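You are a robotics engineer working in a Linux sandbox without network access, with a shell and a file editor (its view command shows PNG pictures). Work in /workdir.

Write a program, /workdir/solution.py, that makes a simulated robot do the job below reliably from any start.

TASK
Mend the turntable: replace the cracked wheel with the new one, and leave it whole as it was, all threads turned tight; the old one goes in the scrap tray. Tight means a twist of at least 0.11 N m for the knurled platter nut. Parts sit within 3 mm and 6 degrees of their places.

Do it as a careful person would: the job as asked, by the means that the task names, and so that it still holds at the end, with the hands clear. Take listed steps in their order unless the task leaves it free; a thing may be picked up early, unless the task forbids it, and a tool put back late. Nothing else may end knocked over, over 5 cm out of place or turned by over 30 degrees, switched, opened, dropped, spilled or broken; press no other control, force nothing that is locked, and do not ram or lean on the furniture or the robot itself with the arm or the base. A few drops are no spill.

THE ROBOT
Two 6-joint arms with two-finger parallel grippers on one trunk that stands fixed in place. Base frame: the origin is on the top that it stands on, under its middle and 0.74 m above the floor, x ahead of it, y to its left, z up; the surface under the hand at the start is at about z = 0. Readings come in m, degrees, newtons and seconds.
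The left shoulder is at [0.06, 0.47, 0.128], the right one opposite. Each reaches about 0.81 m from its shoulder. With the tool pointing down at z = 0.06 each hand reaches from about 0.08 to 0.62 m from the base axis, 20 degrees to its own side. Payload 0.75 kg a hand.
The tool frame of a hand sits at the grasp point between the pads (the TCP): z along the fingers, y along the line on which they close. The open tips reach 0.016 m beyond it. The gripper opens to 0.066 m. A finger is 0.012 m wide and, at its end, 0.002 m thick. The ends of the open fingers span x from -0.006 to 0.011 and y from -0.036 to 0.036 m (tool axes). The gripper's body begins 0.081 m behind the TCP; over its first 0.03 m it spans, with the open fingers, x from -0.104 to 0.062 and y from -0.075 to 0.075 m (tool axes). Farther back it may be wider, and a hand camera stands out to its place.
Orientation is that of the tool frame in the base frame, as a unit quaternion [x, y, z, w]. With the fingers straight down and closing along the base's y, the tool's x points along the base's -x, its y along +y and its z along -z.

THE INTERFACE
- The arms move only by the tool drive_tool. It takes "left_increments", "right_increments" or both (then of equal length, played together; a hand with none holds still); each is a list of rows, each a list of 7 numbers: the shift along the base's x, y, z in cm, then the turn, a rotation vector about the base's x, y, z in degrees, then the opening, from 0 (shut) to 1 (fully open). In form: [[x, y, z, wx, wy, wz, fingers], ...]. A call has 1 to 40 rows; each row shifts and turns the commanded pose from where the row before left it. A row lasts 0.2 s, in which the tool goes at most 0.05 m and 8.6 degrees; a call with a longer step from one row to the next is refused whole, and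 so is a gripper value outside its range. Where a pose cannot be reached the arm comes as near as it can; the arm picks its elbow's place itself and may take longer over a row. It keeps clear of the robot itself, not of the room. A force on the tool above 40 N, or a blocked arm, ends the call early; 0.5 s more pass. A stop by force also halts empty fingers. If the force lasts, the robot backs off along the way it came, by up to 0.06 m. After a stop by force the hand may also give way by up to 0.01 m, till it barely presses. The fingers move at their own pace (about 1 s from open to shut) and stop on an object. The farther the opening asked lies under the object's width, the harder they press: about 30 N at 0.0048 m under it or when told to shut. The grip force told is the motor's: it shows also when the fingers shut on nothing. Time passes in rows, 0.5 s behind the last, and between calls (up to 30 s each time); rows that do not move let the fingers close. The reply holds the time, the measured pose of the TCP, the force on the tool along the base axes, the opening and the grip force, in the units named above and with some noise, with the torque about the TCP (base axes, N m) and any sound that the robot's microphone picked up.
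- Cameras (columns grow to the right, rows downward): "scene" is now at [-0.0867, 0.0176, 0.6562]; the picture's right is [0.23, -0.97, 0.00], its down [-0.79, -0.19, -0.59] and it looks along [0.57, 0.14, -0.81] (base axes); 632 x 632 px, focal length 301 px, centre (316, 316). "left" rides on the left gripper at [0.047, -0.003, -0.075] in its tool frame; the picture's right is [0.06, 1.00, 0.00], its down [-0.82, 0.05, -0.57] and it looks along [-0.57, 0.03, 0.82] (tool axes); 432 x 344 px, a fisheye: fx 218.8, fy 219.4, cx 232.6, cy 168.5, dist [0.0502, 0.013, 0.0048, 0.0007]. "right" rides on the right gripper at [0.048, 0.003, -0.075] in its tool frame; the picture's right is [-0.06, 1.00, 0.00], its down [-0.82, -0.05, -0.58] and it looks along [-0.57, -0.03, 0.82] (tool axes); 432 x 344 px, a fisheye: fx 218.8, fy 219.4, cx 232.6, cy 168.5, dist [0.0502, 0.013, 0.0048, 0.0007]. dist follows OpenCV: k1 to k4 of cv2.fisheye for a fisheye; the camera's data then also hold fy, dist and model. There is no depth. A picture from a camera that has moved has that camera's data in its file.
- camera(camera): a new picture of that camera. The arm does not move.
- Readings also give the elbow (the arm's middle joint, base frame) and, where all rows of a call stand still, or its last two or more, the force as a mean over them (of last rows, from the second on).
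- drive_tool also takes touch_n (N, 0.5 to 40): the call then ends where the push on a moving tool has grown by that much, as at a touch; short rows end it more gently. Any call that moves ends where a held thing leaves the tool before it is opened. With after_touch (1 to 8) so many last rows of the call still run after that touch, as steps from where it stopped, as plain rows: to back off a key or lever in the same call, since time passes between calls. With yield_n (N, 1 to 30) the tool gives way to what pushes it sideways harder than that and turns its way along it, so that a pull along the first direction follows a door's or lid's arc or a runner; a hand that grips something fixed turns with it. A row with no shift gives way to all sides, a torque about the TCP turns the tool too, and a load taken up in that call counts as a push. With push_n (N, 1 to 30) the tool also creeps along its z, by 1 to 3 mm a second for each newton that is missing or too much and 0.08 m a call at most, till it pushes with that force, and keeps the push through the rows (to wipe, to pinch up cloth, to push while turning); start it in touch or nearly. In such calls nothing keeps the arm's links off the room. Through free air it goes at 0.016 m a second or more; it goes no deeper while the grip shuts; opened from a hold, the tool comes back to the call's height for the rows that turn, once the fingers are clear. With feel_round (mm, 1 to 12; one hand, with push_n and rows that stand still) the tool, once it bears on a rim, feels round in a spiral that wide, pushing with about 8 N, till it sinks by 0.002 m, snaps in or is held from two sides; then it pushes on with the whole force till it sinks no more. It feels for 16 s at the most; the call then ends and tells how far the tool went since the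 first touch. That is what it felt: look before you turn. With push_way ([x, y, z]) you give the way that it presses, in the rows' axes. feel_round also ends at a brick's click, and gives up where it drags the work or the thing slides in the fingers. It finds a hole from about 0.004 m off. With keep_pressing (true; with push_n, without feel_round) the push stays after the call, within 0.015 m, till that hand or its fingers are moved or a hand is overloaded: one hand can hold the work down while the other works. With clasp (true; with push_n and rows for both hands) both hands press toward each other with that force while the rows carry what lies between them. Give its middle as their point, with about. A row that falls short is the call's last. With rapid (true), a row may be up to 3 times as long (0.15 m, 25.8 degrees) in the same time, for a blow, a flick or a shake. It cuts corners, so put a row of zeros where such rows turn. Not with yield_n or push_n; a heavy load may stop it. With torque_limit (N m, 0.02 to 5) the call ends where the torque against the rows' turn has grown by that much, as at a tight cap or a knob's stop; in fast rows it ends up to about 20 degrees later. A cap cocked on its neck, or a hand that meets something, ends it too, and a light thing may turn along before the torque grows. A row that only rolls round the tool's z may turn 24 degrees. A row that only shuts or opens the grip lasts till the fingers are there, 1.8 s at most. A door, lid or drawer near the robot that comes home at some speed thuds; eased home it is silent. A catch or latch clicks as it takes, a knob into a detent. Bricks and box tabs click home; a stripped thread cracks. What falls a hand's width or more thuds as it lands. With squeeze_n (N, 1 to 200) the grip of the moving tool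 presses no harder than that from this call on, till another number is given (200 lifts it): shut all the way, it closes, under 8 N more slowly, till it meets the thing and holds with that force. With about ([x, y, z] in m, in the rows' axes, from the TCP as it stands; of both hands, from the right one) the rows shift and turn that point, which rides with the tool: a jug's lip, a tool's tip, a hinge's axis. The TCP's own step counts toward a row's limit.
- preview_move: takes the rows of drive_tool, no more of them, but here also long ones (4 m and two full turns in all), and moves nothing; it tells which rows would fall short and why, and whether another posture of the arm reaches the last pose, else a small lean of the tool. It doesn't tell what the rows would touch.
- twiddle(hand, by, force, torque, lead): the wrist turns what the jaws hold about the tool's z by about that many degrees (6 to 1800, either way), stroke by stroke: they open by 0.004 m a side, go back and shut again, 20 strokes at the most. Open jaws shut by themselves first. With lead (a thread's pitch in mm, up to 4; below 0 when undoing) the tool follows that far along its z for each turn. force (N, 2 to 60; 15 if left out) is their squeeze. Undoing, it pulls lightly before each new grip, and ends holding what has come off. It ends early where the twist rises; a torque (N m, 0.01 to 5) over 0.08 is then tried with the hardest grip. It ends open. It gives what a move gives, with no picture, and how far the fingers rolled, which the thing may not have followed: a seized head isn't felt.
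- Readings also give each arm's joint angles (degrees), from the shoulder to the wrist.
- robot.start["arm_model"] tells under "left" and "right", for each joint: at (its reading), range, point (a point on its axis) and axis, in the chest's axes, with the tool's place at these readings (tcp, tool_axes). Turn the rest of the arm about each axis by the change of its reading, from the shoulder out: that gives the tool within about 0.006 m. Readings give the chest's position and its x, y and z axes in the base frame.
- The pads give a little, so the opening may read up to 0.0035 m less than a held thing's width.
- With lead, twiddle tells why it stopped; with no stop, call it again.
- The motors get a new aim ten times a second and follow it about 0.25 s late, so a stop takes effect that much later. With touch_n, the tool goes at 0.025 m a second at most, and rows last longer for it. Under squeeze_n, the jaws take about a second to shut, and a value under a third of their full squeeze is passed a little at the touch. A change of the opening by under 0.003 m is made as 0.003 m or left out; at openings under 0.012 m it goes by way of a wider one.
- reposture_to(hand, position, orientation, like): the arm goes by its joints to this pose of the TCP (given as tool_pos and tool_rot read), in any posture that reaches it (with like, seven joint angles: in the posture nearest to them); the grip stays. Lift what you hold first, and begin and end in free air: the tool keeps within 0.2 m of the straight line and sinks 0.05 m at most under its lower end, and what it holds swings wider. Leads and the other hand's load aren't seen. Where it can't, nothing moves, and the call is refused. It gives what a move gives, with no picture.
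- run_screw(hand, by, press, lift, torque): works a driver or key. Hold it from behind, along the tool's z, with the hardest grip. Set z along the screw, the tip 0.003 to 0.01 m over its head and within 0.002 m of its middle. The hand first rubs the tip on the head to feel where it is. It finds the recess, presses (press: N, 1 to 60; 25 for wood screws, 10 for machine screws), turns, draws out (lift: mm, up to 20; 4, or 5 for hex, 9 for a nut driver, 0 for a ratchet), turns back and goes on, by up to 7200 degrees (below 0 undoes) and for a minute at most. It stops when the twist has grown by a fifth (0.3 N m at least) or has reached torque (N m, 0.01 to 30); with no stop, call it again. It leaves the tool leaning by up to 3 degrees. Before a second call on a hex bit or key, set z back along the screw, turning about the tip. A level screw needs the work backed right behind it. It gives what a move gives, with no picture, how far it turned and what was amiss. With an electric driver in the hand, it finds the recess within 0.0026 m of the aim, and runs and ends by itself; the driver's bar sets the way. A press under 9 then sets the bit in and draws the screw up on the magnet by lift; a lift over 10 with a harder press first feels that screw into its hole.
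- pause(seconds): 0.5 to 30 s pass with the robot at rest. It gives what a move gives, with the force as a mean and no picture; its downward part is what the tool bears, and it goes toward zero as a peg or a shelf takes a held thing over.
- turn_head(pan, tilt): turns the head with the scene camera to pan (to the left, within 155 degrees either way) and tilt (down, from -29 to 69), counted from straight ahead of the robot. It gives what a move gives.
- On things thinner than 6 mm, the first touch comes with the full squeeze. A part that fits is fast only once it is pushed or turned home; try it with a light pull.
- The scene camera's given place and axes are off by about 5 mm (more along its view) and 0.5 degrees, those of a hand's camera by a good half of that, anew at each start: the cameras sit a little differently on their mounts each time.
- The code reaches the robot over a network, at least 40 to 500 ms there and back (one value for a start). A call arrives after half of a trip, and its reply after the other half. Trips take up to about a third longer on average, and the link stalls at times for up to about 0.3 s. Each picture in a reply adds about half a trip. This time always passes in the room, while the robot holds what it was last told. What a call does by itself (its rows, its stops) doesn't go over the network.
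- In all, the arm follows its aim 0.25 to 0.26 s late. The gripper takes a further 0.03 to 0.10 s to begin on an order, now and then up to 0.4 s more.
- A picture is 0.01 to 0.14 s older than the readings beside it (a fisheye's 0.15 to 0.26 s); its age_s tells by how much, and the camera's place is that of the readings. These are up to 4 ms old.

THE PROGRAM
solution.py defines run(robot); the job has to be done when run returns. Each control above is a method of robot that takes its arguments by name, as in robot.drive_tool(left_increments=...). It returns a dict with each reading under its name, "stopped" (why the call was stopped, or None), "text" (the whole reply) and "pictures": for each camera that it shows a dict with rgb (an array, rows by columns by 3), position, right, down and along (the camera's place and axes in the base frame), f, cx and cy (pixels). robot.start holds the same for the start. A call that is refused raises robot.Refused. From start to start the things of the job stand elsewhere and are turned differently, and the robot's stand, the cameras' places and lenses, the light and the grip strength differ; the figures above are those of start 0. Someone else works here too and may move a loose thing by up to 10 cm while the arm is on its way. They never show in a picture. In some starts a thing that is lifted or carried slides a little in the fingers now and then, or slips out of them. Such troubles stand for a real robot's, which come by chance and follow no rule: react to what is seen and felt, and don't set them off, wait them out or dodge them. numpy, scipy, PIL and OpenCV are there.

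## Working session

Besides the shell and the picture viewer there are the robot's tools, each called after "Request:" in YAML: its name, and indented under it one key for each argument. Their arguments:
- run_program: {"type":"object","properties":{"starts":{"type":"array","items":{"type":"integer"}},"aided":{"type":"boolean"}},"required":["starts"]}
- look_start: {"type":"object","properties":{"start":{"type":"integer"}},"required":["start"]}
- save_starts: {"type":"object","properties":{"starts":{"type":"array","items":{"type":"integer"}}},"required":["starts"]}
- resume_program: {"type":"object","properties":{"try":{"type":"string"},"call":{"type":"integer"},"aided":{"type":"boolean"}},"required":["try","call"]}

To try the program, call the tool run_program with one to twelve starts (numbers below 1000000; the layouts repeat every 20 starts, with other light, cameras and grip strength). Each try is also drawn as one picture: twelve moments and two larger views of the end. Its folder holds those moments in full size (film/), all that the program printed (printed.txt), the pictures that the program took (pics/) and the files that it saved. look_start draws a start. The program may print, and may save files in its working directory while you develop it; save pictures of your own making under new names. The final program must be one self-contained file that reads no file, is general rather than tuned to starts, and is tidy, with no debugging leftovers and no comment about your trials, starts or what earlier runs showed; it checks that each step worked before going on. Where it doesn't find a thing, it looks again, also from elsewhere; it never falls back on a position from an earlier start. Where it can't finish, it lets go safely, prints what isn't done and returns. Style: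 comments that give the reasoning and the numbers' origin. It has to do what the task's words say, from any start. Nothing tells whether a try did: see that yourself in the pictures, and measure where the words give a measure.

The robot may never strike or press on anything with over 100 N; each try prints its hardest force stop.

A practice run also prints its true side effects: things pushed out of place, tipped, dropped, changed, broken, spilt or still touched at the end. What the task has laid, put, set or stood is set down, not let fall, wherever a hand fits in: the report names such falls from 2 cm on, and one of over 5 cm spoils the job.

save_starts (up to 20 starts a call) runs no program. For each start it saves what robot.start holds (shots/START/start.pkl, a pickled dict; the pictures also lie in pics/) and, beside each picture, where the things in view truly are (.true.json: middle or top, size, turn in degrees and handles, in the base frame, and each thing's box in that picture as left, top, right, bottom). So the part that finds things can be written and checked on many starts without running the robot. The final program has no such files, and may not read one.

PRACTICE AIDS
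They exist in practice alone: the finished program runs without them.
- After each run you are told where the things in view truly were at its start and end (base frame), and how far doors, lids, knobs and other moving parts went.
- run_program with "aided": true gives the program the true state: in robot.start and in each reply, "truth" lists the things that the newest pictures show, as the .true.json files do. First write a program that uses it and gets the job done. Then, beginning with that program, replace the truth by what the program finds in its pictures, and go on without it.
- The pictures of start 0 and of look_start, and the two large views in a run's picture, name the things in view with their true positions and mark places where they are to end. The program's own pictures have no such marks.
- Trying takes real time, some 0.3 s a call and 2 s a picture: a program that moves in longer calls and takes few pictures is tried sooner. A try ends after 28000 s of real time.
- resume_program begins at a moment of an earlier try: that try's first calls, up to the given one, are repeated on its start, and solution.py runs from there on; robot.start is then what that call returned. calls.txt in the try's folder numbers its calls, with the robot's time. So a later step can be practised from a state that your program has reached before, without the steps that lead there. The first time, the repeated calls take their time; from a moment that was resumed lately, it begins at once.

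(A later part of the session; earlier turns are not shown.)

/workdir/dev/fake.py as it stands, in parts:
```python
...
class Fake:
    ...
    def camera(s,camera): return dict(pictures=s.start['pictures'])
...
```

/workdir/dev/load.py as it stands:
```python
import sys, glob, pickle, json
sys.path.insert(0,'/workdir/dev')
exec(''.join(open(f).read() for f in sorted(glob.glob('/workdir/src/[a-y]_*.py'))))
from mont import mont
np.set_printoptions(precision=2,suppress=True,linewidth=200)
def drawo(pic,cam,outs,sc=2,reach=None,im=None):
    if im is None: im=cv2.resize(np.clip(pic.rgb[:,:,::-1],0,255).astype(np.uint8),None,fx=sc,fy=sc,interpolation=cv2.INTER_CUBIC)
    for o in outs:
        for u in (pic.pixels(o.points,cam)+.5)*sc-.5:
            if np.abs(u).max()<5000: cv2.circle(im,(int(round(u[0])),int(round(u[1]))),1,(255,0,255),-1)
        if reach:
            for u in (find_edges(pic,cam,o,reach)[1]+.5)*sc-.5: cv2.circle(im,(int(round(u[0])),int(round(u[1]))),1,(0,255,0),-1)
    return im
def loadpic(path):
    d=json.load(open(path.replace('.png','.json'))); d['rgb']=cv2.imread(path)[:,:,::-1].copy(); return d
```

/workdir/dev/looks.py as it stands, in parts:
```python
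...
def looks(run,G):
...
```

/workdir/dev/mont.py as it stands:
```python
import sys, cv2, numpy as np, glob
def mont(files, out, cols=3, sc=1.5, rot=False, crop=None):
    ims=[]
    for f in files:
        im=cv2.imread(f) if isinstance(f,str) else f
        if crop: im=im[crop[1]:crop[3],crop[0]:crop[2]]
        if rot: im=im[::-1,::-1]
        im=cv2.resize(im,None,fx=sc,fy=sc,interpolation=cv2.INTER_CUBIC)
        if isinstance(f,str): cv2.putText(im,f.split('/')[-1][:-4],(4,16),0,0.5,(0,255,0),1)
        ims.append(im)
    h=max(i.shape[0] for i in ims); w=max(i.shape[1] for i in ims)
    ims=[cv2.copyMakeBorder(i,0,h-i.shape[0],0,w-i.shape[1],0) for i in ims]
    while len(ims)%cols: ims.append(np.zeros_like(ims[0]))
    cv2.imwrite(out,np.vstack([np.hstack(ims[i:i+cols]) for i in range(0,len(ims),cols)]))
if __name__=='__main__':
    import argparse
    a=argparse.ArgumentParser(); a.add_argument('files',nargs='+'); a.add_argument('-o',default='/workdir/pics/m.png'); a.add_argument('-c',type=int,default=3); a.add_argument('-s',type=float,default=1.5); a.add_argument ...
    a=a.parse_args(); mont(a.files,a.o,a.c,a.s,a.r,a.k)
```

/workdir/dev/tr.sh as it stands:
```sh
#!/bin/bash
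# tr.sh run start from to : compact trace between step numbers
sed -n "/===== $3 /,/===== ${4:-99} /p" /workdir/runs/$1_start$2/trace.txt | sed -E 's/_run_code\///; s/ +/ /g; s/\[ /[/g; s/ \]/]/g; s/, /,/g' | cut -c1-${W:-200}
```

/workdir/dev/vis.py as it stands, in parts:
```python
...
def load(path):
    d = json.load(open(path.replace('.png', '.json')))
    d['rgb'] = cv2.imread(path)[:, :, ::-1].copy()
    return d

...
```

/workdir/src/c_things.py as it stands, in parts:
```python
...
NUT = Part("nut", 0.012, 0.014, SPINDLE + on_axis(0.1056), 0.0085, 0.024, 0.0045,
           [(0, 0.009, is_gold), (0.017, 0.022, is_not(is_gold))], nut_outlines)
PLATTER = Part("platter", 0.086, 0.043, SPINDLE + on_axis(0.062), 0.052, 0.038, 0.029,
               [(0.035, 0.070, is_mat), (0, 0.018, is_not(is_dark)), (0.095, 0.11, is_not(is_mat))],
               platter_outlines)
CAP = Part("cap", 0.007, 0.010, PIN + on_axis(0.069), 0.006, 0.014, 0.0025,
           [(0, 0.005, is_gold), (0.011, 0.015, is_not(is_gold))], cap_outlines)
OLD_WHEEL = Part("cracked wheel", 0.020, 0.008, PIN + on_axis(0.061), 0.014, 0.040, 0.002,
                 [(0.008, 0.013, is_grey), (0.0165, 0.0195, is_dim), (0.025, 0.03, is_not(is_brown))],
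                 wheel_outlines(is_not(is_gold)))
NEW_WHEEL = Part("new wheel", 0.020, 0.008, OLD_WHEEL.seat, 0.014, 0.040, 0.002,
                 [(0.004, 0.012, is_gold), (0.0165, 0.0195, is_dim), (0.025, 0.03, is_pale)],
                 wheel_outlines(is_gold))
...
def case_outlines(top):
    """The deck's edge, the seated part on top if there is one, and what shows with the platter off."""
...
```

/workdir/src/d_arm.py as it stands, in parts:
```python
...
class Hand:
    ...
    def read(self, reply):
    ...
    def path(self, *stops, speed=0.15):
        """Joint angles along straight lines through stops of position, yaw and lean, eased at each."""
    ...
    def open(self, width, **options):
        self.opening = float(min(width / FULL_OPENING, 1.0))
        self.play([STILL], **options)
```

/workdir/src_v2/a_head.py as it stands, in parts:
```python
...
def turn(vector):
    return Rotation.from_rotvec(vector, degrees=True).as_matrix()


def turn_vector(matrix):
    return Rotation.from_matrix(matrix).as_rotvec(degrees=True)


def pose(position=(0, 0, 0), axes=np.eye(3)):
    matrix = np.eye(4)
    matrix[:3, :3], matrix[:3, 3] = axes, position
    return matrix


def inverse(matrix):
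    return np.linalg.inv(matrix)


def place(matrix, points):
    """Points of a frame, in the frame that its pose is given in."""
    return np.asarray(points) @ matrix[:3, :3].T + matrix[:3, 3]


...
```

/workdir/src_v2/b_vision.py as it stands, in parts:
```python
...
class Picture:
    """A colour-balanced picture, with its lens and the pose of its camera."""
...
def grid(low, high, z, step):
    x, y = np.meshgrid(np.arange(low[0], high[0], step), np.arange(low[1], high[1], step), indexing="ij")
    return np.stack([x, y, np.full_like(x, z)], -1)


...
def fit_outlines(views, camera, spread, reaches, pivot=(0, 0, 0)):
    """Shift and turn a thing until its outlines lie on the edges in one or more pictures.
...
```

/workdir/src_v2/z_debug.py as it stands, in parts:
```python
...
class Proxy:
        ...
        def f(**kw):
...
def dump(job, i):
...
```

```bash
cd /workdir && sed -n 185,232p runs/015_start7/trace.txt | sed -E 's/_run_code\///; s/ +/ /g' | cut -c1-200; ls runs/015_start7/fit_01[01]*
```

```text
 117 190.4 L remove_cap/let_go/relax n=3 p=[107.8 277.1 87.3] F=[1.8, -3.7, -8.7] Tz=0.03 w=12.9 q6=-91.0 
 118 191.6 L remove_cap/let_go/open n=1 p=[107.8 277.1 87.3] F=[0.5, -2.2, -1.2] Tz=-0.02 w=29.9 q6=-91.0 
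 119 193.4 L let_go/rise/go n=6 p=[104.7 277.2 111.9] F=[1.3, -1.4, -3.3] Tz=-0.01 w=29.9 q6=-89.9 
 120 194.2 L remove_cap/let_go/anchor n=0 p=[104.7 277.2 111.9] F=[0.0, -0.7, -4.0] Tz=0.01 w=29.9 q6=-89.9 
 121 202.3 L pull_cap_braced/withdraw/go n=37 p=[315.3 457. 225.9] F=[-4.0, 0.4, -4.2] Tz=-0.04 w=29.9 q6=-0.5 
 122 209.1 R pull_cap_braced/travel/arrive n=31 p=[163.1 106.4 183.1] F=[-0.6, -5.2, 0.0] Tz=-0.01 w=66.0 q6=0.1 
 123 211.3 R pull_cap_braced/travel/arrive n=8 p=[160.8 105.9 198. ] F=[0.4, 0.5, 3.0] Tz=-0.01 w=66.0 q6=-0.2 
 124 212.6 R travel/arrive/creep n=3 p=[158.2 107.5 187.9] F=[-1.7, -6.8, -0.6] Tz=0.03 w=66.0 q6=-0.1 
 creep miss [ 0.24 -0.28 2.1 ]
 125 cam right remove_cap/pull_cap_braced/see_case
 fit 49 0.13 moved [-1.31 0.62 -5.99] [-2.84 1.8 -1.57]
 fit 91 0.24 moved [-16.79 5.4 -19.33] [ 0.2 1.55 -1.37]
TROUBLE the turntable is not where it was ['remove_cap', 'pull_cap_braced', 'see_case']
 126 214.0 L _run_module_as_main/recover/relax n=3 p=[315.1 456.5 226. ] F=[-0.7, -0.6, -1.8] Tz=-0.05 w=29.9 q6=-0.3 
 127 215.0 L _run_module_as_main/recover/open n=1 p=[316.1 456.6 225.9] F=[0.8, -0.2, 0.0] Tz=0.02 w=45.9 q6=-0.4 
 128 216.2 R _run_module_as_main/recover/relax n=3 p=[158.2 107.7 191.9] F=[-2.5, -10.9, -5.1] Tz=-0.04 w=66.0 q6=-0.1 
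 129 217.0 R _run_module_as_main/recover/open n=1 p=[158.2 107.7 192. ] F=[-1.2, -10.9, -4.3] Tz=0.05 w=66.0 q6=-0.1 
 130 222.6 R recover/withdraw/go n=25 p=[ 309.2 -472. 232. ] F=[-4.0, 0.2, -3.6] Tz=0.0 w=66.0 q6=-0.3 
 131 223.4 R _run_module_as_main/recover/anchor n=0 p=[ 309.7 -472.4 233.1] F=[-2.9, -0.2, -3.3] Tz=0.01 w=66.0 q6=-0.1 
 132 224.3 L _run_module_as_main/recover/anchor n=0 p=[315.9 456.7 225.9] F=[1.1, 0.5, -2.1] Tz=0.03 w=45.9 q6=-0.4 
 133 cam scene _run_module_as_main/recover/overview
 fit 138 0.55 moved [-0.98 -2.17 1.46] [ 0. -0. 0.27]
 134 226.3 L remove_cap/reach_round/open n=1 p=[315.9 456.8 225.9] F=[-0.4, 0.2, -3.1] Tz=0.03 w=29.9 q6=-0.4 
 135 234.3 L reach_round/travel/arrive n=37 p=[108.3 276.6 127.1] F=[0.2, -0.9, 3.3] Tz=0.01 w=29.9 q6=-90.8 
 136 235.4 L travel/arrive/creep n=2 p=[107.9 276.3 122.7] F=[0.3, 0.1, 3.1] Tz=-0.04 w=29.9 q6=-90.7 
 creep miss [ 0.58 0.57 -0.12]
 137 cam left reach_round/see_part/see_case
 fit 185 0.78 moved [2.24 0.38 0.45] [ 0.1 -0.86 0.32]
 fit 185 0.78 moved [2.2 0.21 0.41] [ 0.17 -0.86 0.27]
 case [180.41 235.42] -72.3 tool in case [-64.22 -49.23 122.2 ] tilt [0.41 0.05] offs [-0. -0.05 -0. -3.77 -0.92 0.8 ] shift [-6.72 4.52 -0.31]
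 part cap [116.14 281.75 69. ] in tool [ 2.09 0.13 53.21] dz -0.3
 138 237.6 L remove_cap/reach_round/creep n=7 p=[109.5 275.7 92.9] F=[-0.9, -0.1, 3.4] Tz=0.0 w=29.9 q6=-91.0 
 creep miss [-0.76 0.24 -0.89]
 139 cam left reach_round/see_part/see_case
 fit 139 0.67 moved [-0.88 -0.15 -0.46] [-0.09 0.02 0.06]
 fit 141 0.68 moved [-0.89 -0.11 -0.43] [-0.12 0.03 0.05]
 case [180.41 235.42] -72.3 tool in case [-62.33 -48.9 92.18] tilt [-0.19 -0.06] offs [-0. -0.04 0.01 -3.74 -0.92 0.81] shift [-6.75 3.51 -0.46]
 part cap [116.14 281.75 69. ] in tool [ 1.81 -1.3 23.18] dz -0.5
 140 238.9 L remove_cap/reach_round/creep n=2 p=[109.2 277. 88.1] F=[-0.5, 0.1, 3.3] Tz=-0.01 w=29.9 q6=-91.0 
 creep miss [-0.21 -0. 0.1 ]
 141 240.1 L remove_cap/grip/open n=1 p=[109. 277.1 86.7] F=[0.8, -0.8, 5.7] Tz=0.0 w=12.9 q6=-91.0 {'squeeze_n': 200} 
 142 241.6 L remove_cap/pull/strain n=4 p=[109. 277.2 86.7] F=[1.3, 0.5, -6.5] Tz=0.04 w=12.9 q6=-90.6 
 143 243.0 L remove_cap/pull/strain n=4 p=[109.1 277.2 86.7] F=[1.0, 1.5, -12.9] Tz=0.06 w=12.9 q6=-90.5 
 HEARD 'pop'
 144 244.4 L remove_cap/pull/strain n=4 p=[109.1 277.1 87.5] F=[-2.8, 10.2, 3.3] Tz=0.04 w=12.9 q6=-90.5 ['heard: pop']
 145 245.8 L remove_cap/pull/strain n=4 p=[109.7 275.6 93.3] F=[0.6, 1.1, -4.2] Tz=0.03 w=12.9 q6=-90.4 
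 146 247.2 L remove_cap/pull/go n=4 p=[108.2 276. 99. ] F=[-0.3, -1.1, -4.3] Tz=-0.01 w=12.9 q6=-90.6 
 pull True at [113.68 280.28 98.2 ] goal [113.68 280.28 98.2 ]
runs/015_start7/fit_0107_016.jpg
runs/015_start7/fit_0107_017.jpg
runs/015_start7/fit_0110_018.jpg
runs/015_start7/fit_0110_019.jpg
```

```bash
cd /workdir && python3 dev/mont.py runs/015_start7/fit_0125* -c 2 -s 1; ls runs/015_start7/; cat runs/015_start7/printed.txt | tail -20; grep -h -A2 "pull_cap_braced/see_case" runs/01[45]*/trace.txt | sed -E 's/ +/ /g' | grep -v '^--' | cut -c1-150
```

```text
calls.txt
film
film.png
fit_0004_001.jpg
fit_0011_002.jpg
fit_0018_003.jpg
fit_0021_004.jpg
fit_0021_005.jpg
fit_0025_006.jpg
fit_0025_007.jpg
fit_0028_008.jpg
fit_0028_009.jpg
fit_0062_010.jpg
fit_0078_011.jpg
fit_0078_012.jpg
fit_0081_013.jpg
fit_0081_014.jpg
fit_0085_015.jpg
fit_0107_016.jpg
fit_0107_017.jpg
fit_0110_018.jpg
fit_0110_019.jpg
fit_0125_020.jpg
fit_0125_021.jpg
fit_0133_022.jpg
fit_0137_023.jpg
fit_0137_024.jpg
fit_0139_025.jpg
fit_0139_026.jpg
fit_0147_027.jpg
fit_0163_028.jpg
fit_0163_029.jpg
fit_0165_030.jpg
fit_0165_031.jpg
fit_0169_032.jpg
fit_0185_033.jpg
fit_0188_034.jpg
fit_0190_035.jpg
fit_0195_036.jpg
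fit_0198_037.jpg
fit_0210_038.jpg
fit_0214_039.jpg
fit_0217_040.jpg
fit_0219_041.jpg
fit_0223_042.jpg
fit_0243_043.jpg
fit_0246_044.jpg
fit_0249_045.jpg
fit_0253_046.jpg
fit_0257_047.jpg
fit_0257_048.jpg
fit_0257_049.jpg
fit_0260_050.jpg
fit_0260_051.jpg
fit_0260_052.jpg
fit_0278_053.jpg
fit_0280_054.jpg
fit_0285_055.jpg
fit_0288_056.jpg
fit_0288_057.jpg
fit_0291_058.jpg
fit_0291_059.jpg
fit_0305_060.jpg
fit_0305_061.jpg
fit_0308_062.jpg
fit_0308_063.jpg
fit_0312_064.jpg
fit_0315_065.jpg
fit_0317_066.jpg
fit_0321_067.jpg
fit_0325_068.jpg
fit_0327_069.jpg
fit_0364_070.jpg
fit_0368_071.jpg
fit_0374_072.jpg
fit_0379_073.jpg
fit_0379_074.jpg
fit_0379_075.jpg
fit_0382_076.jpg
fit_0382_077.jpg
fit_0382_078.jpg
fit_0384_079.jpg
fit_0384_080.jpg
fit_0384_081.jpg
fit_0401_082.jpg
fit_0401_083.jpg
fit_0403_084.jpg
fit_0403_085.jpg
fit_0434_086.jpg
fit_0434_087.jpg
fit_0437_088.jpg
fit_0437_089.jpg
fit_0440_090.jpg
fit_0440_091.jpg
looks.pkl
pics
printed.txt
solution.py
state_0.pkl
state_1.pkl
state_10.pkl
state_2.pkl
state_3.pkl
state_4.pkl
state_5.pkl
state_6.pkl
state_7.pkl
state_8.pkl
state_9.pkl
trace.txt
trouble 3 125 the turntable is not where it was
END 633
 113 cam right remove_cap/pull_cap_braced/see_case
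 fit 169 0.47 moved [-2.22 -3.4 5.27] [-2.51 1.79 1.13]
 fit 165 0.46 moved [-2.11 -3.59 5.23] [-2.57 1.8 1.13]
 117 cam right remove_cap/pull_cap_braced/see_case
 TRUTH turntable case (0.264, 0.265, 0.057) -75.0 0
 TRUTH wheel cap (0.202, 0.314, 0.074) -75.0 0
 118 cam right remove_cap/pull_cap_braced/see_case
 fit 187 0.47 moved [-1.43 -6.7 -4.08] [ 1.5 -0.31 6.58]
 fit 187 0.47 moved [-1.46 -6.74 -4.07] [ 1.5 -0.32 6.58]
 153 cam right remove_cap/pull_cap_braced/see_case
 TRUTH turntable case (0.269, 0.054, 0.057) -142.0 0
 TRUTH wheel cap (0.29, 0.13, 0.074) -142.0 0
 116 cam right remove_cap/pull_cap_braced/see_case
 TRUTH wheel cap (0.181, 0.198, 0.074) -43.0 0
 TRUTH cracked wheel (0.181, 0.198, 0.065) -43.0 0
 118 cam right remove_cap/pull_cap_braced/see_case
 TRUTH turntable case (0.215, 0.177, 0.057) -61.0 0
 TRUTH wheel cap (0.143, 0.209, 0.074) -61.0 0
 121 cam right remove_cap/pull_cap_braced/see_case
 fit 134 0.46 moved [10.53 -8.66 1.88] [-3.2 0.26 1.03]
 fit 134 0.46 moved [10.73 -8.53 1.88] [-3.18 0.31 1.05]
 124 cam right remove_cap/pull_cap_braced/see_case
 TRUTH turntable case (0.218, 0.142, 0.057) -103.0 0
 TRUTH wheel cap (0.187, 0.213, 0.074) -103.0 0
 119 cam right remove_cap/pull_cap_braced/see_case
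 fit 169 0.43 moved [-1.54 4.31 -8.51] [2.27 2.3 4.02]
 fit 167 0.43 moved [-1.28 4.08 -8.5 ] [2.21 2.27 4.05]
 125 cam right remove_cap/pull_cap_braced/see_case
 fit 49 0.13 moved [-1.31 0.62 -5.99] [-2.84 1.8 -1.57]
 fit 91 0.24 moved [-16.79 5.4 -19.33] [ 0.2 1.55 -1.37]
 121 cam right remove_cap/pull_cap_braced/see_case
 TRUTH wheel cap (0.291, 0.13, 0.074) -142.0 0
 TRUTH cracked wheel (0.291, 0.13, 0.065) -142.0 0
```

View /workdir/pics/m.png

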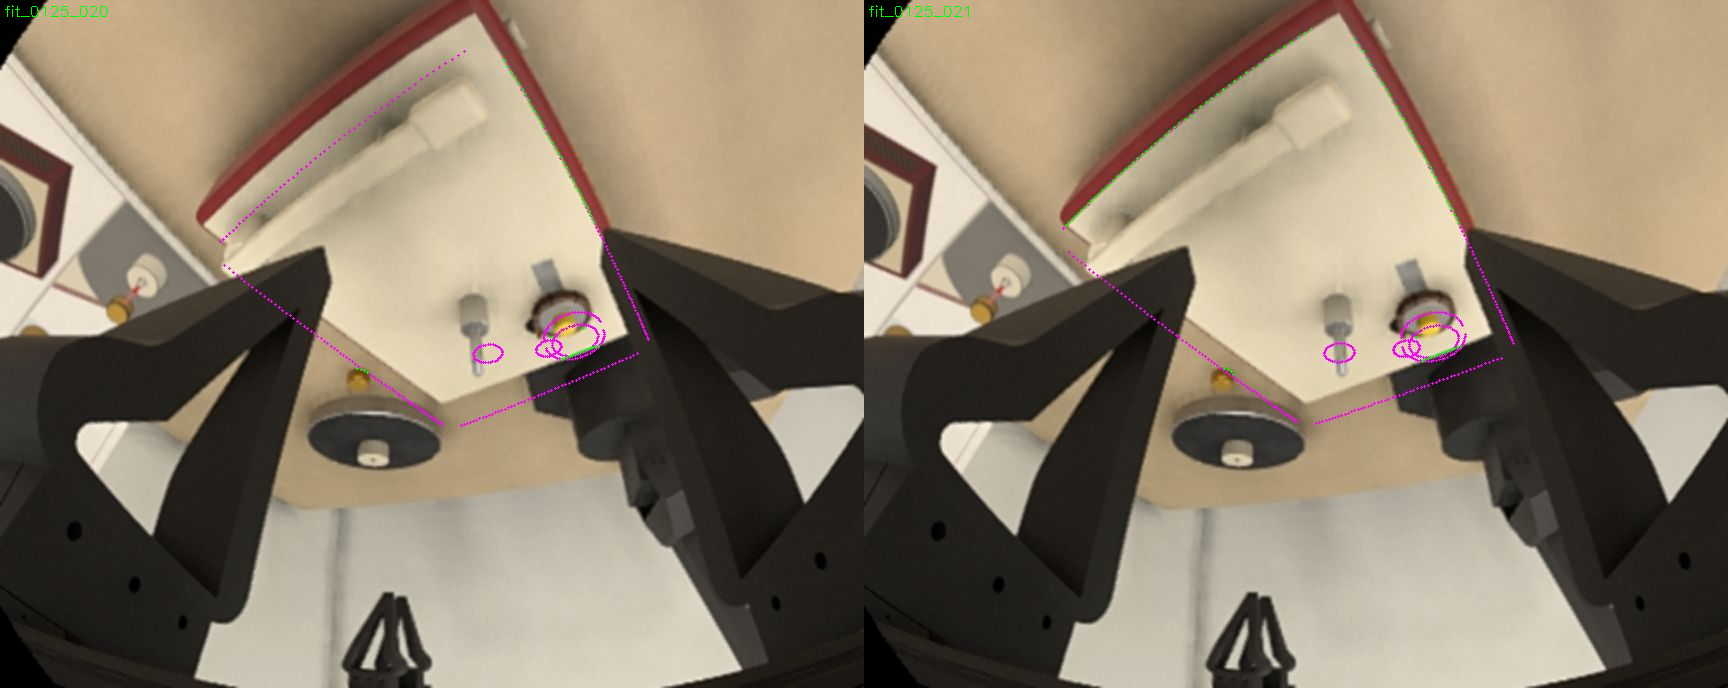

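```bash
cd /workdir && cat > dev/t_first.py <<'EOF'
exec(open('/workdir/dev/load.py').read())
import os,time
from looks import looks
PARTS={p.name:p for p in (NUT,PLATTER,CAP,OLD_WHEEL,NEW_WHEEL)}
out=[]
for run in [os.path.basename(r) for r in sorted(glob.glob('/workdir/runs/015_*'))]:
    L=looks(run,globals()); first=True
    for n,d in L.items():
        if 'see_case' in d['who'] and (first or d['side']=='right'):
            first=False
            out.append((run,n,{**d,'pic':d['pic'].__dict__}))
pickle.dump(out,open('/tmp/first.pkl','wb'))
EOF
python3 dev/t_first.py; cat > dev/t_first2.py <<'EOF'
exec(open('/workdir/dev/load.py').read())
import time
PARTS={p.name:p for p in (NUT,PLATTER,CAP,OLD_WHEEL,NEW_WHEEL)}
def mk(d):
    p=Picture.__new__(Picture); p.__dict__.update(d); return p
for run,n,d in pickle.load(open('/tmp/first.pkl','rb')):
    p=mk(d['pic']); cam=inverse(d['case'])@p.camera
    top=PLATTER if 'platter' in d['seated'] else OLD_WHEEL
    def fit(c,reaches): return fit_outlines([(p,case_outlines(top))],c,(0.008,)*3+(3.2,3.2,3),reaches,c[:3,3])
    def show(f): return f'{f.points:3d} {f.share:.2f} {(f.camera[:3,3]-cam[:3,3])*1000} {turn_vector(f.camera[:3,:3]@cam[:3,:3].T)}'
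    t=time.time(); w=fit(cam,(32,20,12,7,4,2)); t1=time.time()-t
    tool=cam@inverse(d['mount']); wrist=place(tool,[0,0,-0.2])
    fs=[]
    for a in (-4,0,4):
        for b in (-4,0,4):
            R=turn([a,b,0]); fs.append(fit(pose(wrist-R@wrist,R)@cam,(16,10,6,3,2)))
    b=max(fs,key=lambda f:f.points)
    print(run,n,d['side'],'wide',show(w),'| multi',show(b),[f.points for f in fs],round(t1,2))
EOF
python3 dev/t_first2.py
```

```text
015_start0 20 left wide 192 0.65 [ 1.31 -6.07 -1.  ] [ 0.49  0.3  -0.56] | multi 193 0.65 [ 1.28 -6.09 -1.  ] [ 0.49  0.29 -0.55] [193, 193, 193, 193, 193, 193, 193, 193, 14] 0.04
015_start0 116 right wide 166 0.46 [-1.36 -1.37  6.71] [-2.45  1.69  1.21] | multi 167 0.46 [-1.76 -1.56  6.79] [-2.41  1.6   1.17] [46, 167, 166, 50, 167, 166, 14, 27, 33] 0.04
015_start1 21 left wide 161 0.55 [ 3.71  5.74 -0.42] [-2.53 -0.4   0.97] | multi 161 0.55 [ 3.72  5.71 -0.42] [-2.52 -0.4   0.97] [161, 161, 110, 161, 161, 161, 160, 161, 18] 0.04
015_start1 118 right wide 169 0.47 [ 6.36 12.29  0.5 ] [ 2.09 -2.13  5.71] | multi 169 0.47 [ 6.18 12.37  0.75] [ 2.06 -2.19  5.7 ] [21, 43, 15, 169, 168, 47, 55, 83, 46] 0.04
015_start10 20 left wide 187 0.59 [5.27 4.63 0.03] [2.9  1.83 0.83] | multi 189 0.60 [5.25 4.62 0.03] [2.9  1.82 0.83] [2, 186, 188, 186, 189, 188, 186, 186, 186] 0.03
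015_start10 121 right wide 134 0.46 [7.92 8.9  7.03] [-3.18  0.31  1.05] | multi 136 0.47 [8.49 8.97 6.8 ] [-3.18  0.43  1.11] [25, 22, 12, 136, 134, 54, 9, 135, 8] 0.04
015_start11 22 left wide 187 0.59 [-0.42  6.31 -0.4 ] [ 1.24  3.57 -4.72] | multi 197 0.62 [-0.14  5.93 -0.42] [ 1.44  3.71 -4.96] [20, 158, 142, 185, 188, 197, 186, 186, 186] 0.04
015_start12 21 left wide 175 0.59 [-11.85   5.06   1.  ] [-2.46 -3.35  3.93] | multi 174 0.59 [-11.84   5.06   1.01] [-2.46 -3.35  3.94] [174, 174, 174, 174, 174, 174, 174, 174, 36] 0.04
015_start14 20 left wide 207 0.64 [-6.53  5.91  0.14] [ 1.39  3.37 -1.52] | multi 209 0.65 [-6.53  5.91  0.14] [ 1.38  3.37 -1.51] [206, 205, 38, 209, 206, 204, 205, 205, 208] 0.04
015_start14 124 right wide 248 0.63 [-1.08 10.09  1.02] [ 0.81 -1.19  2.27] | multi 246 0.62 [-1.1  10.1   1.05] [ 0.81 -1.2   2.27] [56, 55, 59, 246, 246, 87, 75, 245, 89] 0.04
015_start2 22 left wide 191 0.63 [-0.31 -1.26 -1.46] [ 0.09 -3.35 -0.26] | multi 196 0.65 [-0.08 -1.08 -1.47] [ 0.03 -3.27 -0.28] [191, 196, 54, 191, 196, 73, 190, 76, 28] 0.03
015_start2 119 right wide 167 0.43 [-4.78  0.29 -8.23] [2.21 2.27 4.05] | multi 173 0.44 [-4.25 -0.48 -9.96] [2.36 2.58 3.96] [12, 172, 173, 18, 172, 172, 17, 51, 60] 0.04
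015_start4 21 left wide 193 0.60 [ -3.37 -10.04  -1.1 ] [-0.58 -0.82  2.38] | multi 192 0.60 [ -3.37 -10.03  -1.1 ] [-0.59 -0.82  2.39] [192, 192, 192, 191, 191, 192, 191, 191, 192] 0.03
015_start6 22 left wide 221 0.67 [-12.5    0.5    1.02] [-2.93 -4.66  0.65] | multi 223 0.67 [-12.72   0.32   0.99] [-2.88 -4.73  0.67] [223, 221, 221, 223, 221, 219, 3, 60, 83] 0.03
015_start7 21 left wide 163 0.52 [-1.98  2.7   0.47] [ 3.46  0.63 -0.26] | multi 163 0.52 [-1.98  2.74  0.47] [ 3.45  0.63 -0.28] [158, 154, 162, 163, 163, 162, 163, 163, 163] 0.03
015_start7 125 right wide  91 0.24 [-18.79  -8.49 -16.11] [ 0.2   1.55 -1.37] | multi 203 0.53 [-5.67 -4.76 -4.33] [-1.07  4.78 -1.09] [28, 25, 203, 48, 47, 203, 21, 58, 56] 0.04
015_start8 22 left wide 203 0.62 [-4.96  0.38  1.96] [-2.58 -1.97 -0.2 ] | multi 205 0.62 [-4.95  0.28  1.92] [-2.56 -1.96 -0.21] [204, 204, 204, 203, 204, 204, 114, 205, 3] 0.03
015_start8 121 right wide 200 0.50 [ 5.42 -1.04 -5.17] [ 2.98  3.95 -0.72] | multi 200 0.50 [ 5.69 -1.09 -5.5 ] [ 3.    4.04 -0.71] [8, 59, 51, 65, 199, 200, 65, 200, 200] 0.04
015_start9 22 left wide 204 0.66 [ 1.13  7.07 -1.17] [ 2.6   0.95 -0.32] | multi 207 0.67 [ 1.11  7.07 -1.17] [ 2.6   0.94 -0.32] [27, 35, 27, 206, 206, 206, 206, 207, 206] 0.03
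```

```bash
cd /workdir && for s in 0 1 2 4 6 7 8 9 10 12; do echo "-- $s"; grep "^TQ" runs/015_start$s/trace.txt | awk '{printf "%s:%s/%s ", $2>0?"+":"-", $7, $9} END {print ""}' | cut -c1-620; done
```

```text
-- 0
-- 1
-- 2
-- 4
-- 6
-- 7
-- 8
-- 9
-- 10
-- 12awk: cmd. line:1: {printf "%s:%s/%s ", $2>0?"+":"-", $7, $9} END {print ""}
awk: cmd. line:1:                          ^ syntax error
awk: cmd. line:1: {printf "%s:%s/%s ", $2>0?"+":"-", $7, $9} END {print ""}
awk: cmd. line:1:                          ^ syntax error
awk: cmd. line:1: {printf "%s:%s/%s ", $2>0?"+":"-", $7, $9} END {print ""}
awk: cmd. line:1:                          ^ syntax error
awk: cmd. line:1: {printf "%s:%s/%s ", $2>0?"+":"-", $7, $9} END {print ""}
awk: cmd. line:1:                          ^ syntax error
awk: cmd. line:1: {printf "%s:%s/%s ", $2>0?"+":"-", $7, $9} END {print ""}
awk: cmd. line:1:                          ^ syntax error
awk: cmd. line:1: {printf "%s:%s/%s ", $2>0?"+":"-", $7, $9} END {print ""}
awk: cmd. line:1:                          ^ syntax error
awk: cmd. line:1: {printf "%s:%s/%s ", $2>0?"+":"-", $7, $9} END {print ""}
awk: cmd. line:1:                          ^ syntax error
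awk: cmd. line:1: {printf "%s:%s/%s ", $2>0?"+":"-", $7, $9} END {print ""}
awk: cmd. line:1:                          ^ syntax error
awk: cmd. line:1: {printf "%s:%s/%s ", $2>0?"+":"-", $7, $9} END {print ""}
awk: cmd. line:1:                          ^ syntax error
awk: cmd. line:1: {printf "%s:%s/%s ", $2>0?"+":"-", $7, $9} END {print ""}
awk: cmd. line:1:                          ^ syntax error
```

```bash
cd /workdir && W=330 dev/tr.sh 015 2 8 | grep -v "^TQ\|extra/go\|TRUTH" | sed -n '14,75p'
```

```text
 303 503.6 L take/reach_round/creep n=2 p=[294.4 433.9 20.8] F=[0.9,0.3,3.1] Tz=0.02 w=40.0 q6=-46.8 
 creep miss [0.38 -0.57 -0.21]
 304 504.8 L take/grip/open n=1 p=[294.4 433.6 20.] F=[3.0,-0.4,2.0] Tz=0.04 w=21.7 q6=-46.9 {'squeeze_n': 200} 
 305 506.2 L take/rise/go n=4 p=[293.1 433.5 33.6] F=[-0.4,-1.4,-6.4] Tz=-0.05 w=21.7 q6=-47.2 
 306 cam left _run_module_as_main/start_nut/fetch
 fit 24 0.96 moved [0.02 -0. -0.22] [-0.19 0.82 -0.]
 held True nut [-0.48 0.1 19.73] tilt [0.73 -0.52] off seat [-180.9 45.04 -91.75]
 307 515.0 L slide_on/travel/arrive n=40 p=[277.2 327.3 166.] F=[-4.5,3.0,-2.5] Tz=-0.02 w=21.7 q6=80.2 
 308 520.8 L slide_on/travel/arrive n=26 p=[267.6 256.6 150.8] F=[0.8,-0.8,3.2] Tz=0.02 w=21.7 q6=163.6 
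 309 521.8 L travel/arrive/creep n=2 p=[266.2 255.4 148.5] F=[2.1,0.3,2.1] Tz=0.02 w=21.7 q6=163.5 
 310 522.7 L travel/arrive/creep n=2 p=[265.1 256.5 146.8] F=[1.1,-1.5,2.1] Tz=0.02 w=21.7 q6=163.5 
 creep miss [-0. -0.19 2.13]
 311 cam left start_nut/slide_on/see_case
 fit 124 0.67 moved [1.38 3.85 1.64] [-0.41 0.75 0.17]
 fit 123 0.67 moved [1.33 3.84 1.64] [-0.4 0.76 0.16]
 case [261.68 228.36] -87.5 tool in case [-24.08 2.78 146.41] tilt [-0.54 -0.38] offs [0. -0.04 0.01 2.22 -3.39 -0.7] shift [-3.97 9.75 0.13]
 fit 21 0.81 moved [-0.19 0.31 -1.02] [-0.19 0.58 -0.]
 held True nut [-0.17 -0.04 18.72] tilt [0.61 -0.31] off seat [1.97 2.52 22.09]
 312 525.1 L slide_on/travel/arrive n=8 p=[262.6 259.2 152.8] F=[0.6,-0.9,3.0] Tz=0.01 w=21.7 q6=163.1 
 313 526.1 L travel/arrive/creep n=2 p=[262.4 258.1 147.8] F=[0.4,0.1,2.0] Tz=0.03 w=21.7 q6=163.1 
 creep miss [0.11 0.26 0.26]
 314 cam left start_nut/slide_on/see_case
 fit 118 0.62 moved [-0.01 0.96 0.17] [-0.21 0.5 0.05]
 fit 118 0.62 moved [-0.01 0.95 0.17] [-0.21 0.49 0.05]
 case [261.68 228.36] -87.5 tool in case [-25.63 0.18 147.55] tilt [-0.15 -0.02] offs [0. -0.03 0.02 2.16 -3.19 -0.67] shift [-3.58 8.92 0.17]
 fit 19 0.76 moved [-0.05 0.02 -0.41] [-0.13 0.47 -0.]
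 held True nut [0.03 -0.05 18.38] tilt [0.6 -0.19] off seat [0.73 0.13 23.57]
 315 527.5 L start_nut/slide_on/creep n=3 p=[261.9 258.6 138.5] F=[0.7,-0.6,3.0] Tz=0.02 w=21.7 q6=163.0 
 creep miss [0.28 0.18 -0.79]
 316 cam left start_nut/slide_on/see_case
 fit 111 0.62 moved [0.11 1.51 0.25] [-0.29 0.55 -0.07]
 fit 111 0.62 moved [0.11 1.52 0.25] [-0.29 0.55 -0.07]
 case [261.68 228.36] -87.5 tool in case [-25.75 0.12 138.06] tilt [-0.29 -0.18] offs [0. -0.03 0.03 2.11 -2.97 -0.68] shift [-2.77 7.75 0.03]
 fit 21 0.84 moved [-0.03 0.04 -0.06] [-0.08 0.33 -0.]
 held True nut [0.02 -0.04 18.31] tilt [0.57 -0.05] off seat [0.56 0.01 14.16]
 317 528.6 L start_nut/slide_on/creep n=2 p=[261.6 258.7 133.3] F=[1.1,-0.6,2.2] Tz=0.03 w=21.7 q6=162.9 
 318 529.6 L start_nut/slide_on/creep n=2 p=[261.6 258.7 133.3] F=[0.1,-1.7,2.5] Tz=0.0 w=21.7 q6=162.9 
 319 530.6 L start_nut/slide_on/creep n=2 p=[262. 259. 133.3] F=[1.4,-1.2,2.5] Tz=0.02 w=21.7 q6=163.0 
 creep miss [-0.11 0.13 0.53]
 320 531.6 L start_nut/slide_on/press n=2 p=[262.3 258.9 131.2] F=[1.0,-2.5,2.1] Tz=0.01 w=21.7 q6=163.0 
 321 532.6 L start_nut/slide_on/press n=2 p=[262.4 258.9 131.1] F=[0.3,1.7,8.9] Tz=0.03 w=21.7 q6=163.0 
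 press True at [261.19 254.44 130.69] goal [260.45 254.64 128.83]
 322 536.0 L _run_module_as_main/start_nut/roll_to n=14 p=[262.2 258.8 129.9] F=[0.0,-0.2,7.0] Tz=0.0 w=21.7 q6=-161.5 
 323 537.4 L start_nut/pull/strain n=4 p=[262.1 258.7 129.8] F=[1.3,-2.6,0.5] Tz=0.01 w=21.7 q6=-162.0 
 324 538.8 L start_nut/pull/strain n=4 p=[262.1 258.7 129.8] F=[-2.1,2.2,-8.7] Tz=0.02 w=21.7 q6=-161.9 
 325 540.2 L start_nut/pull/strain n=4 p=[262.1 258.7 129.8] F=[0.0,-1.8,-12.3] Tz=0.02 w=21.7 q6=-162.0 
 326 541.4 L start_nut/pull/relax n=3 p=[262.2 258.8 129.9] F=[1.4,-1.4,-2.3] Tz=-0.04 w=21.7 q6=-162.0 
 pull False at [260.99 254.34 129.51] goal [260.99 254.34 129.51]
 327 542.6 L start_nut/let_go/relax n=3 p=[262.1 258.7 129.9] F=[1.9,-2.7,-2.6] Tz=-0.01 w=21.7 q6=-162.0 
 328 544.0 L start_nut/let_go/open n=1 p=[262.2 258.8 129.9] F=[-0.9,2.2,0.2] Tz=0.0 w=39.7 q6=-162.0 
 329 545.8 L let_go/rise/go n=6 p=[262.3 259.7 155.1] F=[0.1,-1.4,-5.2] Tz=0.02 w=39.7 q6=-162.2 
 330 546.5 L start_nut/let_go/anchor n=0 p=[261.8 260.1 156.6] F=[0.3,-0.5,-3.0] Tz=0.01 w=39.7 q6=-162.2 
===== 9 tighten_nut call 330
 331 547.3 L tighten_nut/reach_round/open n=1 p=[261.8 260.1 156.6] F=[1.3,-1.1,-3.5] Tz=-0.04 w=39.7 q6=-162.2 
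 332 556.0 L reach_round/travel/arrive n=40 p=[263.3 259.9 164.5] F=[0.9,-0.2,3.7] Tz=0.03 w=39.7 q6=1.7 
 333 556.9 L travel/arrive/creep n=2 p=[262. 258.9 161.7] F=[0.0,0.3,1.3] Tz=0.02 w=39.7 q6=1.7 
 creep miss [-0.08 0.44 1.28]
 334 cam left reach_round/see_part/see_case
 fit 170 0.64 moved [-0.17 -1.16 -0.11] [-0.56 0.37 -0.11]
 fit 169 0.63 moved [-0.21 -1.18 -0.12] [-0.58 0.37 -0.09]
 case [261.68 228.36] -87.5 tool in case [-25.79 0.19 161.38] tilt [-0.14 -0.23] offs [0. -0.02 0.04 2.18 -2.72 -0.74] shift [-1.93 7.09 0.15]
 part nut [260.65 254.74 105.6] in tool [0.27 0.41 55.78] dz 0.2
```

```bash
cd /workdir && python3 - <<'EOF'
import re,numpy as np
import matplotlib; matplotlib.use('Agg'); import matplotlib.pyplot as plt
f,ax=plt.subplots(1,2,figsize=(14,5))
for s in (0,1,2,4,6,7,8,9,10,12):
    R=[l.split() for l in open(f'runs/015_start{s}/trace.txt') if l.startswith('TQ')]
    q=np.array([float(r[4]) for r in R]); T=np.array([float(r[8]) for r in R]); lag=np.array([float(r[6]) for r in R])
    ax[0].plot(q[0]-q,T,'.-',label=str(s)); ax[1].plot(lag,T,'.')
ax[0].legend(); ax[0].grid(); ax[1].grid(); ax[0].set_xlabel('turned'); ax[1].set_xlabel('lag'); plt.tight_layout(); plt.savefig('pics/m.png',dpi=80)
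EOF
grep -h "twiddle" runs/015_start*/trace.txt | sed -E 's/ +/ /g' | cut -c40-420; grep -n -i -A8 "nut" runs/015_start2/printed.txt | head
```

```text
n_nut/twiddle n=0 p=[236.5 202.3 125.5] F=[0.4, -2.4, 0.0] Tz=0.02 w=66.0 q6=-62.7 {'hand': 'left', 'by': 720, 'torque': 0.16, 'lead': 1.0} the twist at the wrist rose to the torque asked for ['fingers rolled: 261.0', 'strokes: 4', 'stopped: the twist at the wrist rose to the torque asked for']
n_nut/twiddle n=0 p=[207.2 200. 126. ] F=[3.2, -3.1, 2.1] Tz=0.03 w=56.5 q6=-70.6 {'hand': 'left', 'by': 720, 'torque': 0.16, 'lead': 1.0} the twist at the wrist rose to the torque asked for ['fingers rolled: 310.0', 'strokes: 4', 'stopped: the twist at the wrist rose to the torque asked for']
n_nut/twiddle n=0 p=[342.3 190.2 123.7] F=[0.8, -0.1, 0.3] Tz=-0.04 w=56.6 q6=-67.9 {'hand': 'left', 'by': 720, 'torque': 0.16, 'lead': 1.0} the twist at the wrist rose to the torque asked for ['fingers rolled: 266.0', 'strokes: 4', 'stopped: the twist at the wrist rose to the torque asked for']
n_nut/twiddle n=0 p=[291.5 252.7 123.4] F=[1.0, 0.0, 0.4] Tz=-0.04 w=66.0 q6=54.8 {'hand': 'left', 'by': 720, 'torque': 0.16, 'lead': 1.0} the twist at the wrist rose to the torque asked for ['fingers rolled: 305.0', 'strokes: 4', 'stopped: the twist at the wrist rose to the torque asked for']
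n_nut/twiddle n=0 p=[261.1 255.3 124.4] F=[2.3, -2.4, 0.4] Tz=-0.02 w=65.7 q6=-67.8 {'hand': 'left', 'by': 720, 'torque': 0.16, 'lead': 1.0} the twist at the wrist rose to the torque asked for ['fingers rolled: 298.0', 'strokes: 4', 'stopped: the twist at the wrist rose to the torque asked for']
n_nut/twiddle n=0 p=[283.8 264.3 114.7] F=[1.5, -0.2, 0.3] Tz=0.04 w=66.0 q6=-172.7 {'hand': 'left', 'by': 720, 'torque': 0.16, 'lead': 1.0} ['fingers rolled: 308.0', 'strokes: 4']
n_nut/twiddle n=0 p=[304.6 90.7 110.6] F=[1.7, -3.4, 2.2] Tz=0.03 w=65.5 q6=-157.3 {'hand': 'left', 'by': 720, 'torque': 0.16, 'lead': 1.0} ['fingers rolled: 690.0', 'strokes: 4']
n_nut/twiddle n=0 p=[167.9 255.5 125.1] F=[-1.5, 0.8, -1.3] Tz=-0.02 w=66.0 q6=-67.2 {'hand': 'left', 'by': 720, 'torque': 0.16, 'lead': 1.0} the twist at the wrist rose to the torque asked for ['stops so far: 1, the hardest at 41 N', 'fingers rolled: 265.0', 'strokes: 4', 'stopped: the twist at the wrist rose to the torque asked for']
n_nut/twiddle n=0 p=[288.6 61.4 117.1] F=[-2.0, 2.5, -0.3] Tz=0.01 w=66.0 q6=22.7 {'hand': 'left', 'by': 720, 'torque': 0.16, 'lead': 1.0} ['fingers rolled: 305.0', 'strokes: 4']
n_nut/twiddle n=0 p=[335.3 249.1 123.2] F=[0.9, -1.5, 1.0] Tz=-0.02 w=65.9 q6=-66.6 {'hand': 'left', 'by': 720, 'torque': 0.16, 'lead': 1.0} the twist at the wrist rose to the torque asked for ['fingers rolled: 259.0', 'strokes: 4', 'stopped: the twist at the wrist rose to the torque asked for']Traceback (most recent call last):
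  File "<stdin>", line 2, in <module>
ModuleNotFoundError: No module named 'matplotlib'
```

View /workdir/pics/m.png

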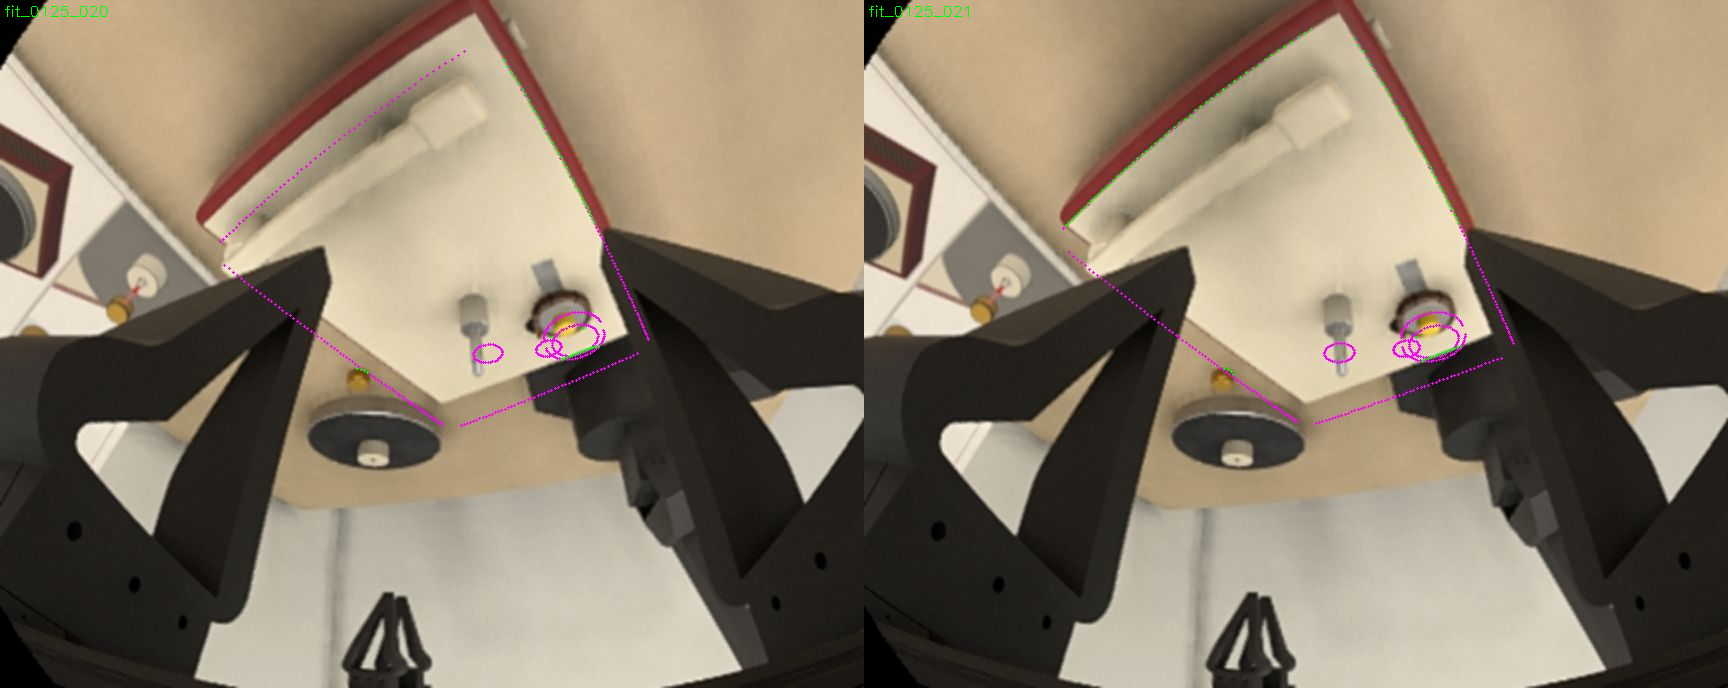

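```bash
cd /workdir && python3 - <<'EOF'
import numpy as np
for s in (0,1,2,4,6,7,8,9,10,12):
    R=[l.split() for l in open(f'runs/015_start{s}/trace.txt') if l.startswith('TQ')]
    q=np.array([float(r[4]) for r in R]); T=np.array([float(r[8]) for r in R]); lag=np.array([float(r[6]) for r in R])
    print(s,'cw ',' '.join(f'{q[0]-a:.0f}:{t*100:.0f}' for a,t in zip(q[:16],T[:16])))
    print(s,'ccw',' '.join(f'{q[0]-a:.0f}:{t*100:.0f}' for a,t in zip(q[16::2],T[16::2])))
EOF
grep -h "unscrew/roll_to\|tighten_nut/roll_to" runs/015_start{0,1,2,4}/trace.txt | sed -E 's/.*Tz=([-0-9.]+) w=([0-9.]+) q6=([-0-9.]+).*/\1 \2 \3/' | awk '{k=($2<25?"shut":"open") ($3>0?"+":"-"); s[k]+=$1; n[k]++} END {for (k in s) print k, s[k]/n[k], n[k]}'
```

```text
0 cw  0:-21 -2:-19 -3:-16 -5:-18 -6:-17 -8:-16 -9:-15 -11:-12 -13:-11 -14:-11 -16:-7 -17:-12 -19:-10 -20:-8 -22:-6 -24:-6
0 ccw -23:6 -20:7 -17:9 -14:12 -11:10 -8:10 -5:8 -2:4 1:6 4:13 7:15 10:16 13:20 15:18 19:18
1 cw  0:-16 -1:-22 -3:-20 -5:-18 -6:-24 -8:-17 -9:-15 -10:-20 -12:-16 -13:-16 -15:-11 -17:-12 -18:-13 -20:-6 -21:-8 -23:-6
1 ccw -23:9 -20:9 -17:14 -14:15 -11:14 -8:10 -5:4 -1:5 1:4 4:14 7:20 9:20 12:20 16:21 18:24
2 cw  0:-22 -1:-25 -3:-26 -5:-18 -6:-23 -8:-22 -9:-22 -10:-22 -12:-20 -13:-19 -15:-15 -16:-18 -18:-15 -20:-14 -21:-12 -23:-13
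2 ccw -23:3 -20:10 -17:13 -15:17 -12:17 -8:19 -6:22 -2:19 1:6 4:8 7:8 10:11 12:20 15:22 18:23
4 cw  0:-17 -1:-24 -3:-23 -4:-23 -6:-19 -7:-24 -9:-16 -10:-18 -12:-13 -14:-12 -15:-12 -17:-11 -18:-14 -20:-10 -21:-5 -23:-6
4 ccw -22:4 -20:15 -17:16 -14:13 -11:14 -8:14 -5:12 -1:-2 2:4 4:9 8:5 10:18 13:21 16:22 19:19
6 cw  0:1 -2:-2 -3:-2 -5:-4 -6:-4 -8:-5 -9:-5 -11:-5 -12:-5 -14:-4 -15:-3 -17:-5 -18:-2 -20:-6 -21:-6 -23:-6
6 ccw -22:2 -19:8 -16:6 -13:4 -10:4 -7:5 -4:8 -1:6 2:4 5:5 8:0 11:1 14:3 17:1 20:3
7 cw  0:-20 -1:-23 -3:-22 -4:-22 -6:-26 -7:-20 -10:-14 -10:-18 -13:-12 -14:-16 -15:-18 -17:-10 -19:-11 -20:-7 -21:-9 -23:-2
7 ccw -23:8 -20:11 -17:12 -15:16 -11:15 -9:15 -5:0 -2:4 1:9 3:16 6:16 9:16 12:24 15:21 18:19
8 cw  0:-14 -1:-20 -3:-17 -5:-18 -6:-15 -8:-14 -9:-16 -11:-13 -12:-12 -14:-12 -15:-12 -17:-10 -18:-10 -20:-7 -22:-6 -23:-3
8 ccw -22:3 -20:7 -17:6 -14:10 -11:12 -8:10 -5:8 -2:-1 1:11 4:14 7:14 10:14 12:17 15:20 19:19
9 cw  0:-15 -2:-18 -3:-20 -4:-19 -6:-21 -8:-17 -9:-18 -10:-18 -12:-15 -14:-17 -15:-14 -17:-12 -18:-12 -20:-12 -21:-13 -23:-10
9 ccw -22:4 -20:15 -17:18 -14:19 -11:19 -8:18 -4:8 -1:5 2:10 4:13 8:12 9:18 13:21 15:18 19:22
10 cw  0:-19 -1:-22 -3:-22 -4:-23 -6:-21 -7:-23 -9:-20 -10:-18 -12:-19 -13:-18 -15:-16 -17:-15 -18:-15 -20:-14 -21:-12 -23:-13
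10 ccw -23:4 -20:13 -17:16 -15:20 -11:21 -8:22 -5:16 -2:17 1:3 4:10 7:10 10:12 13:23 16:21 19:22
12 cw  0:-3 -1:-6 -3:-8 -4:-12 -5:-10 -6:-11 -8:-12 -9:-17 -10:-19 -12:-18 -13:-18 -15:-19 -17:-19 -18:-19 -20:-15 -21:-16
12 ccw -21:-3 -19:21 -16:18 -13:20 -10:22 -8:23 -5:33 -3:40 0:42 4:38 7:36 9:46 12:42 17:10 20:10
shut+ -0.0025 28
open+ 0.0055 20
shut- 0.0135 20
open- 0.0028125 32
```

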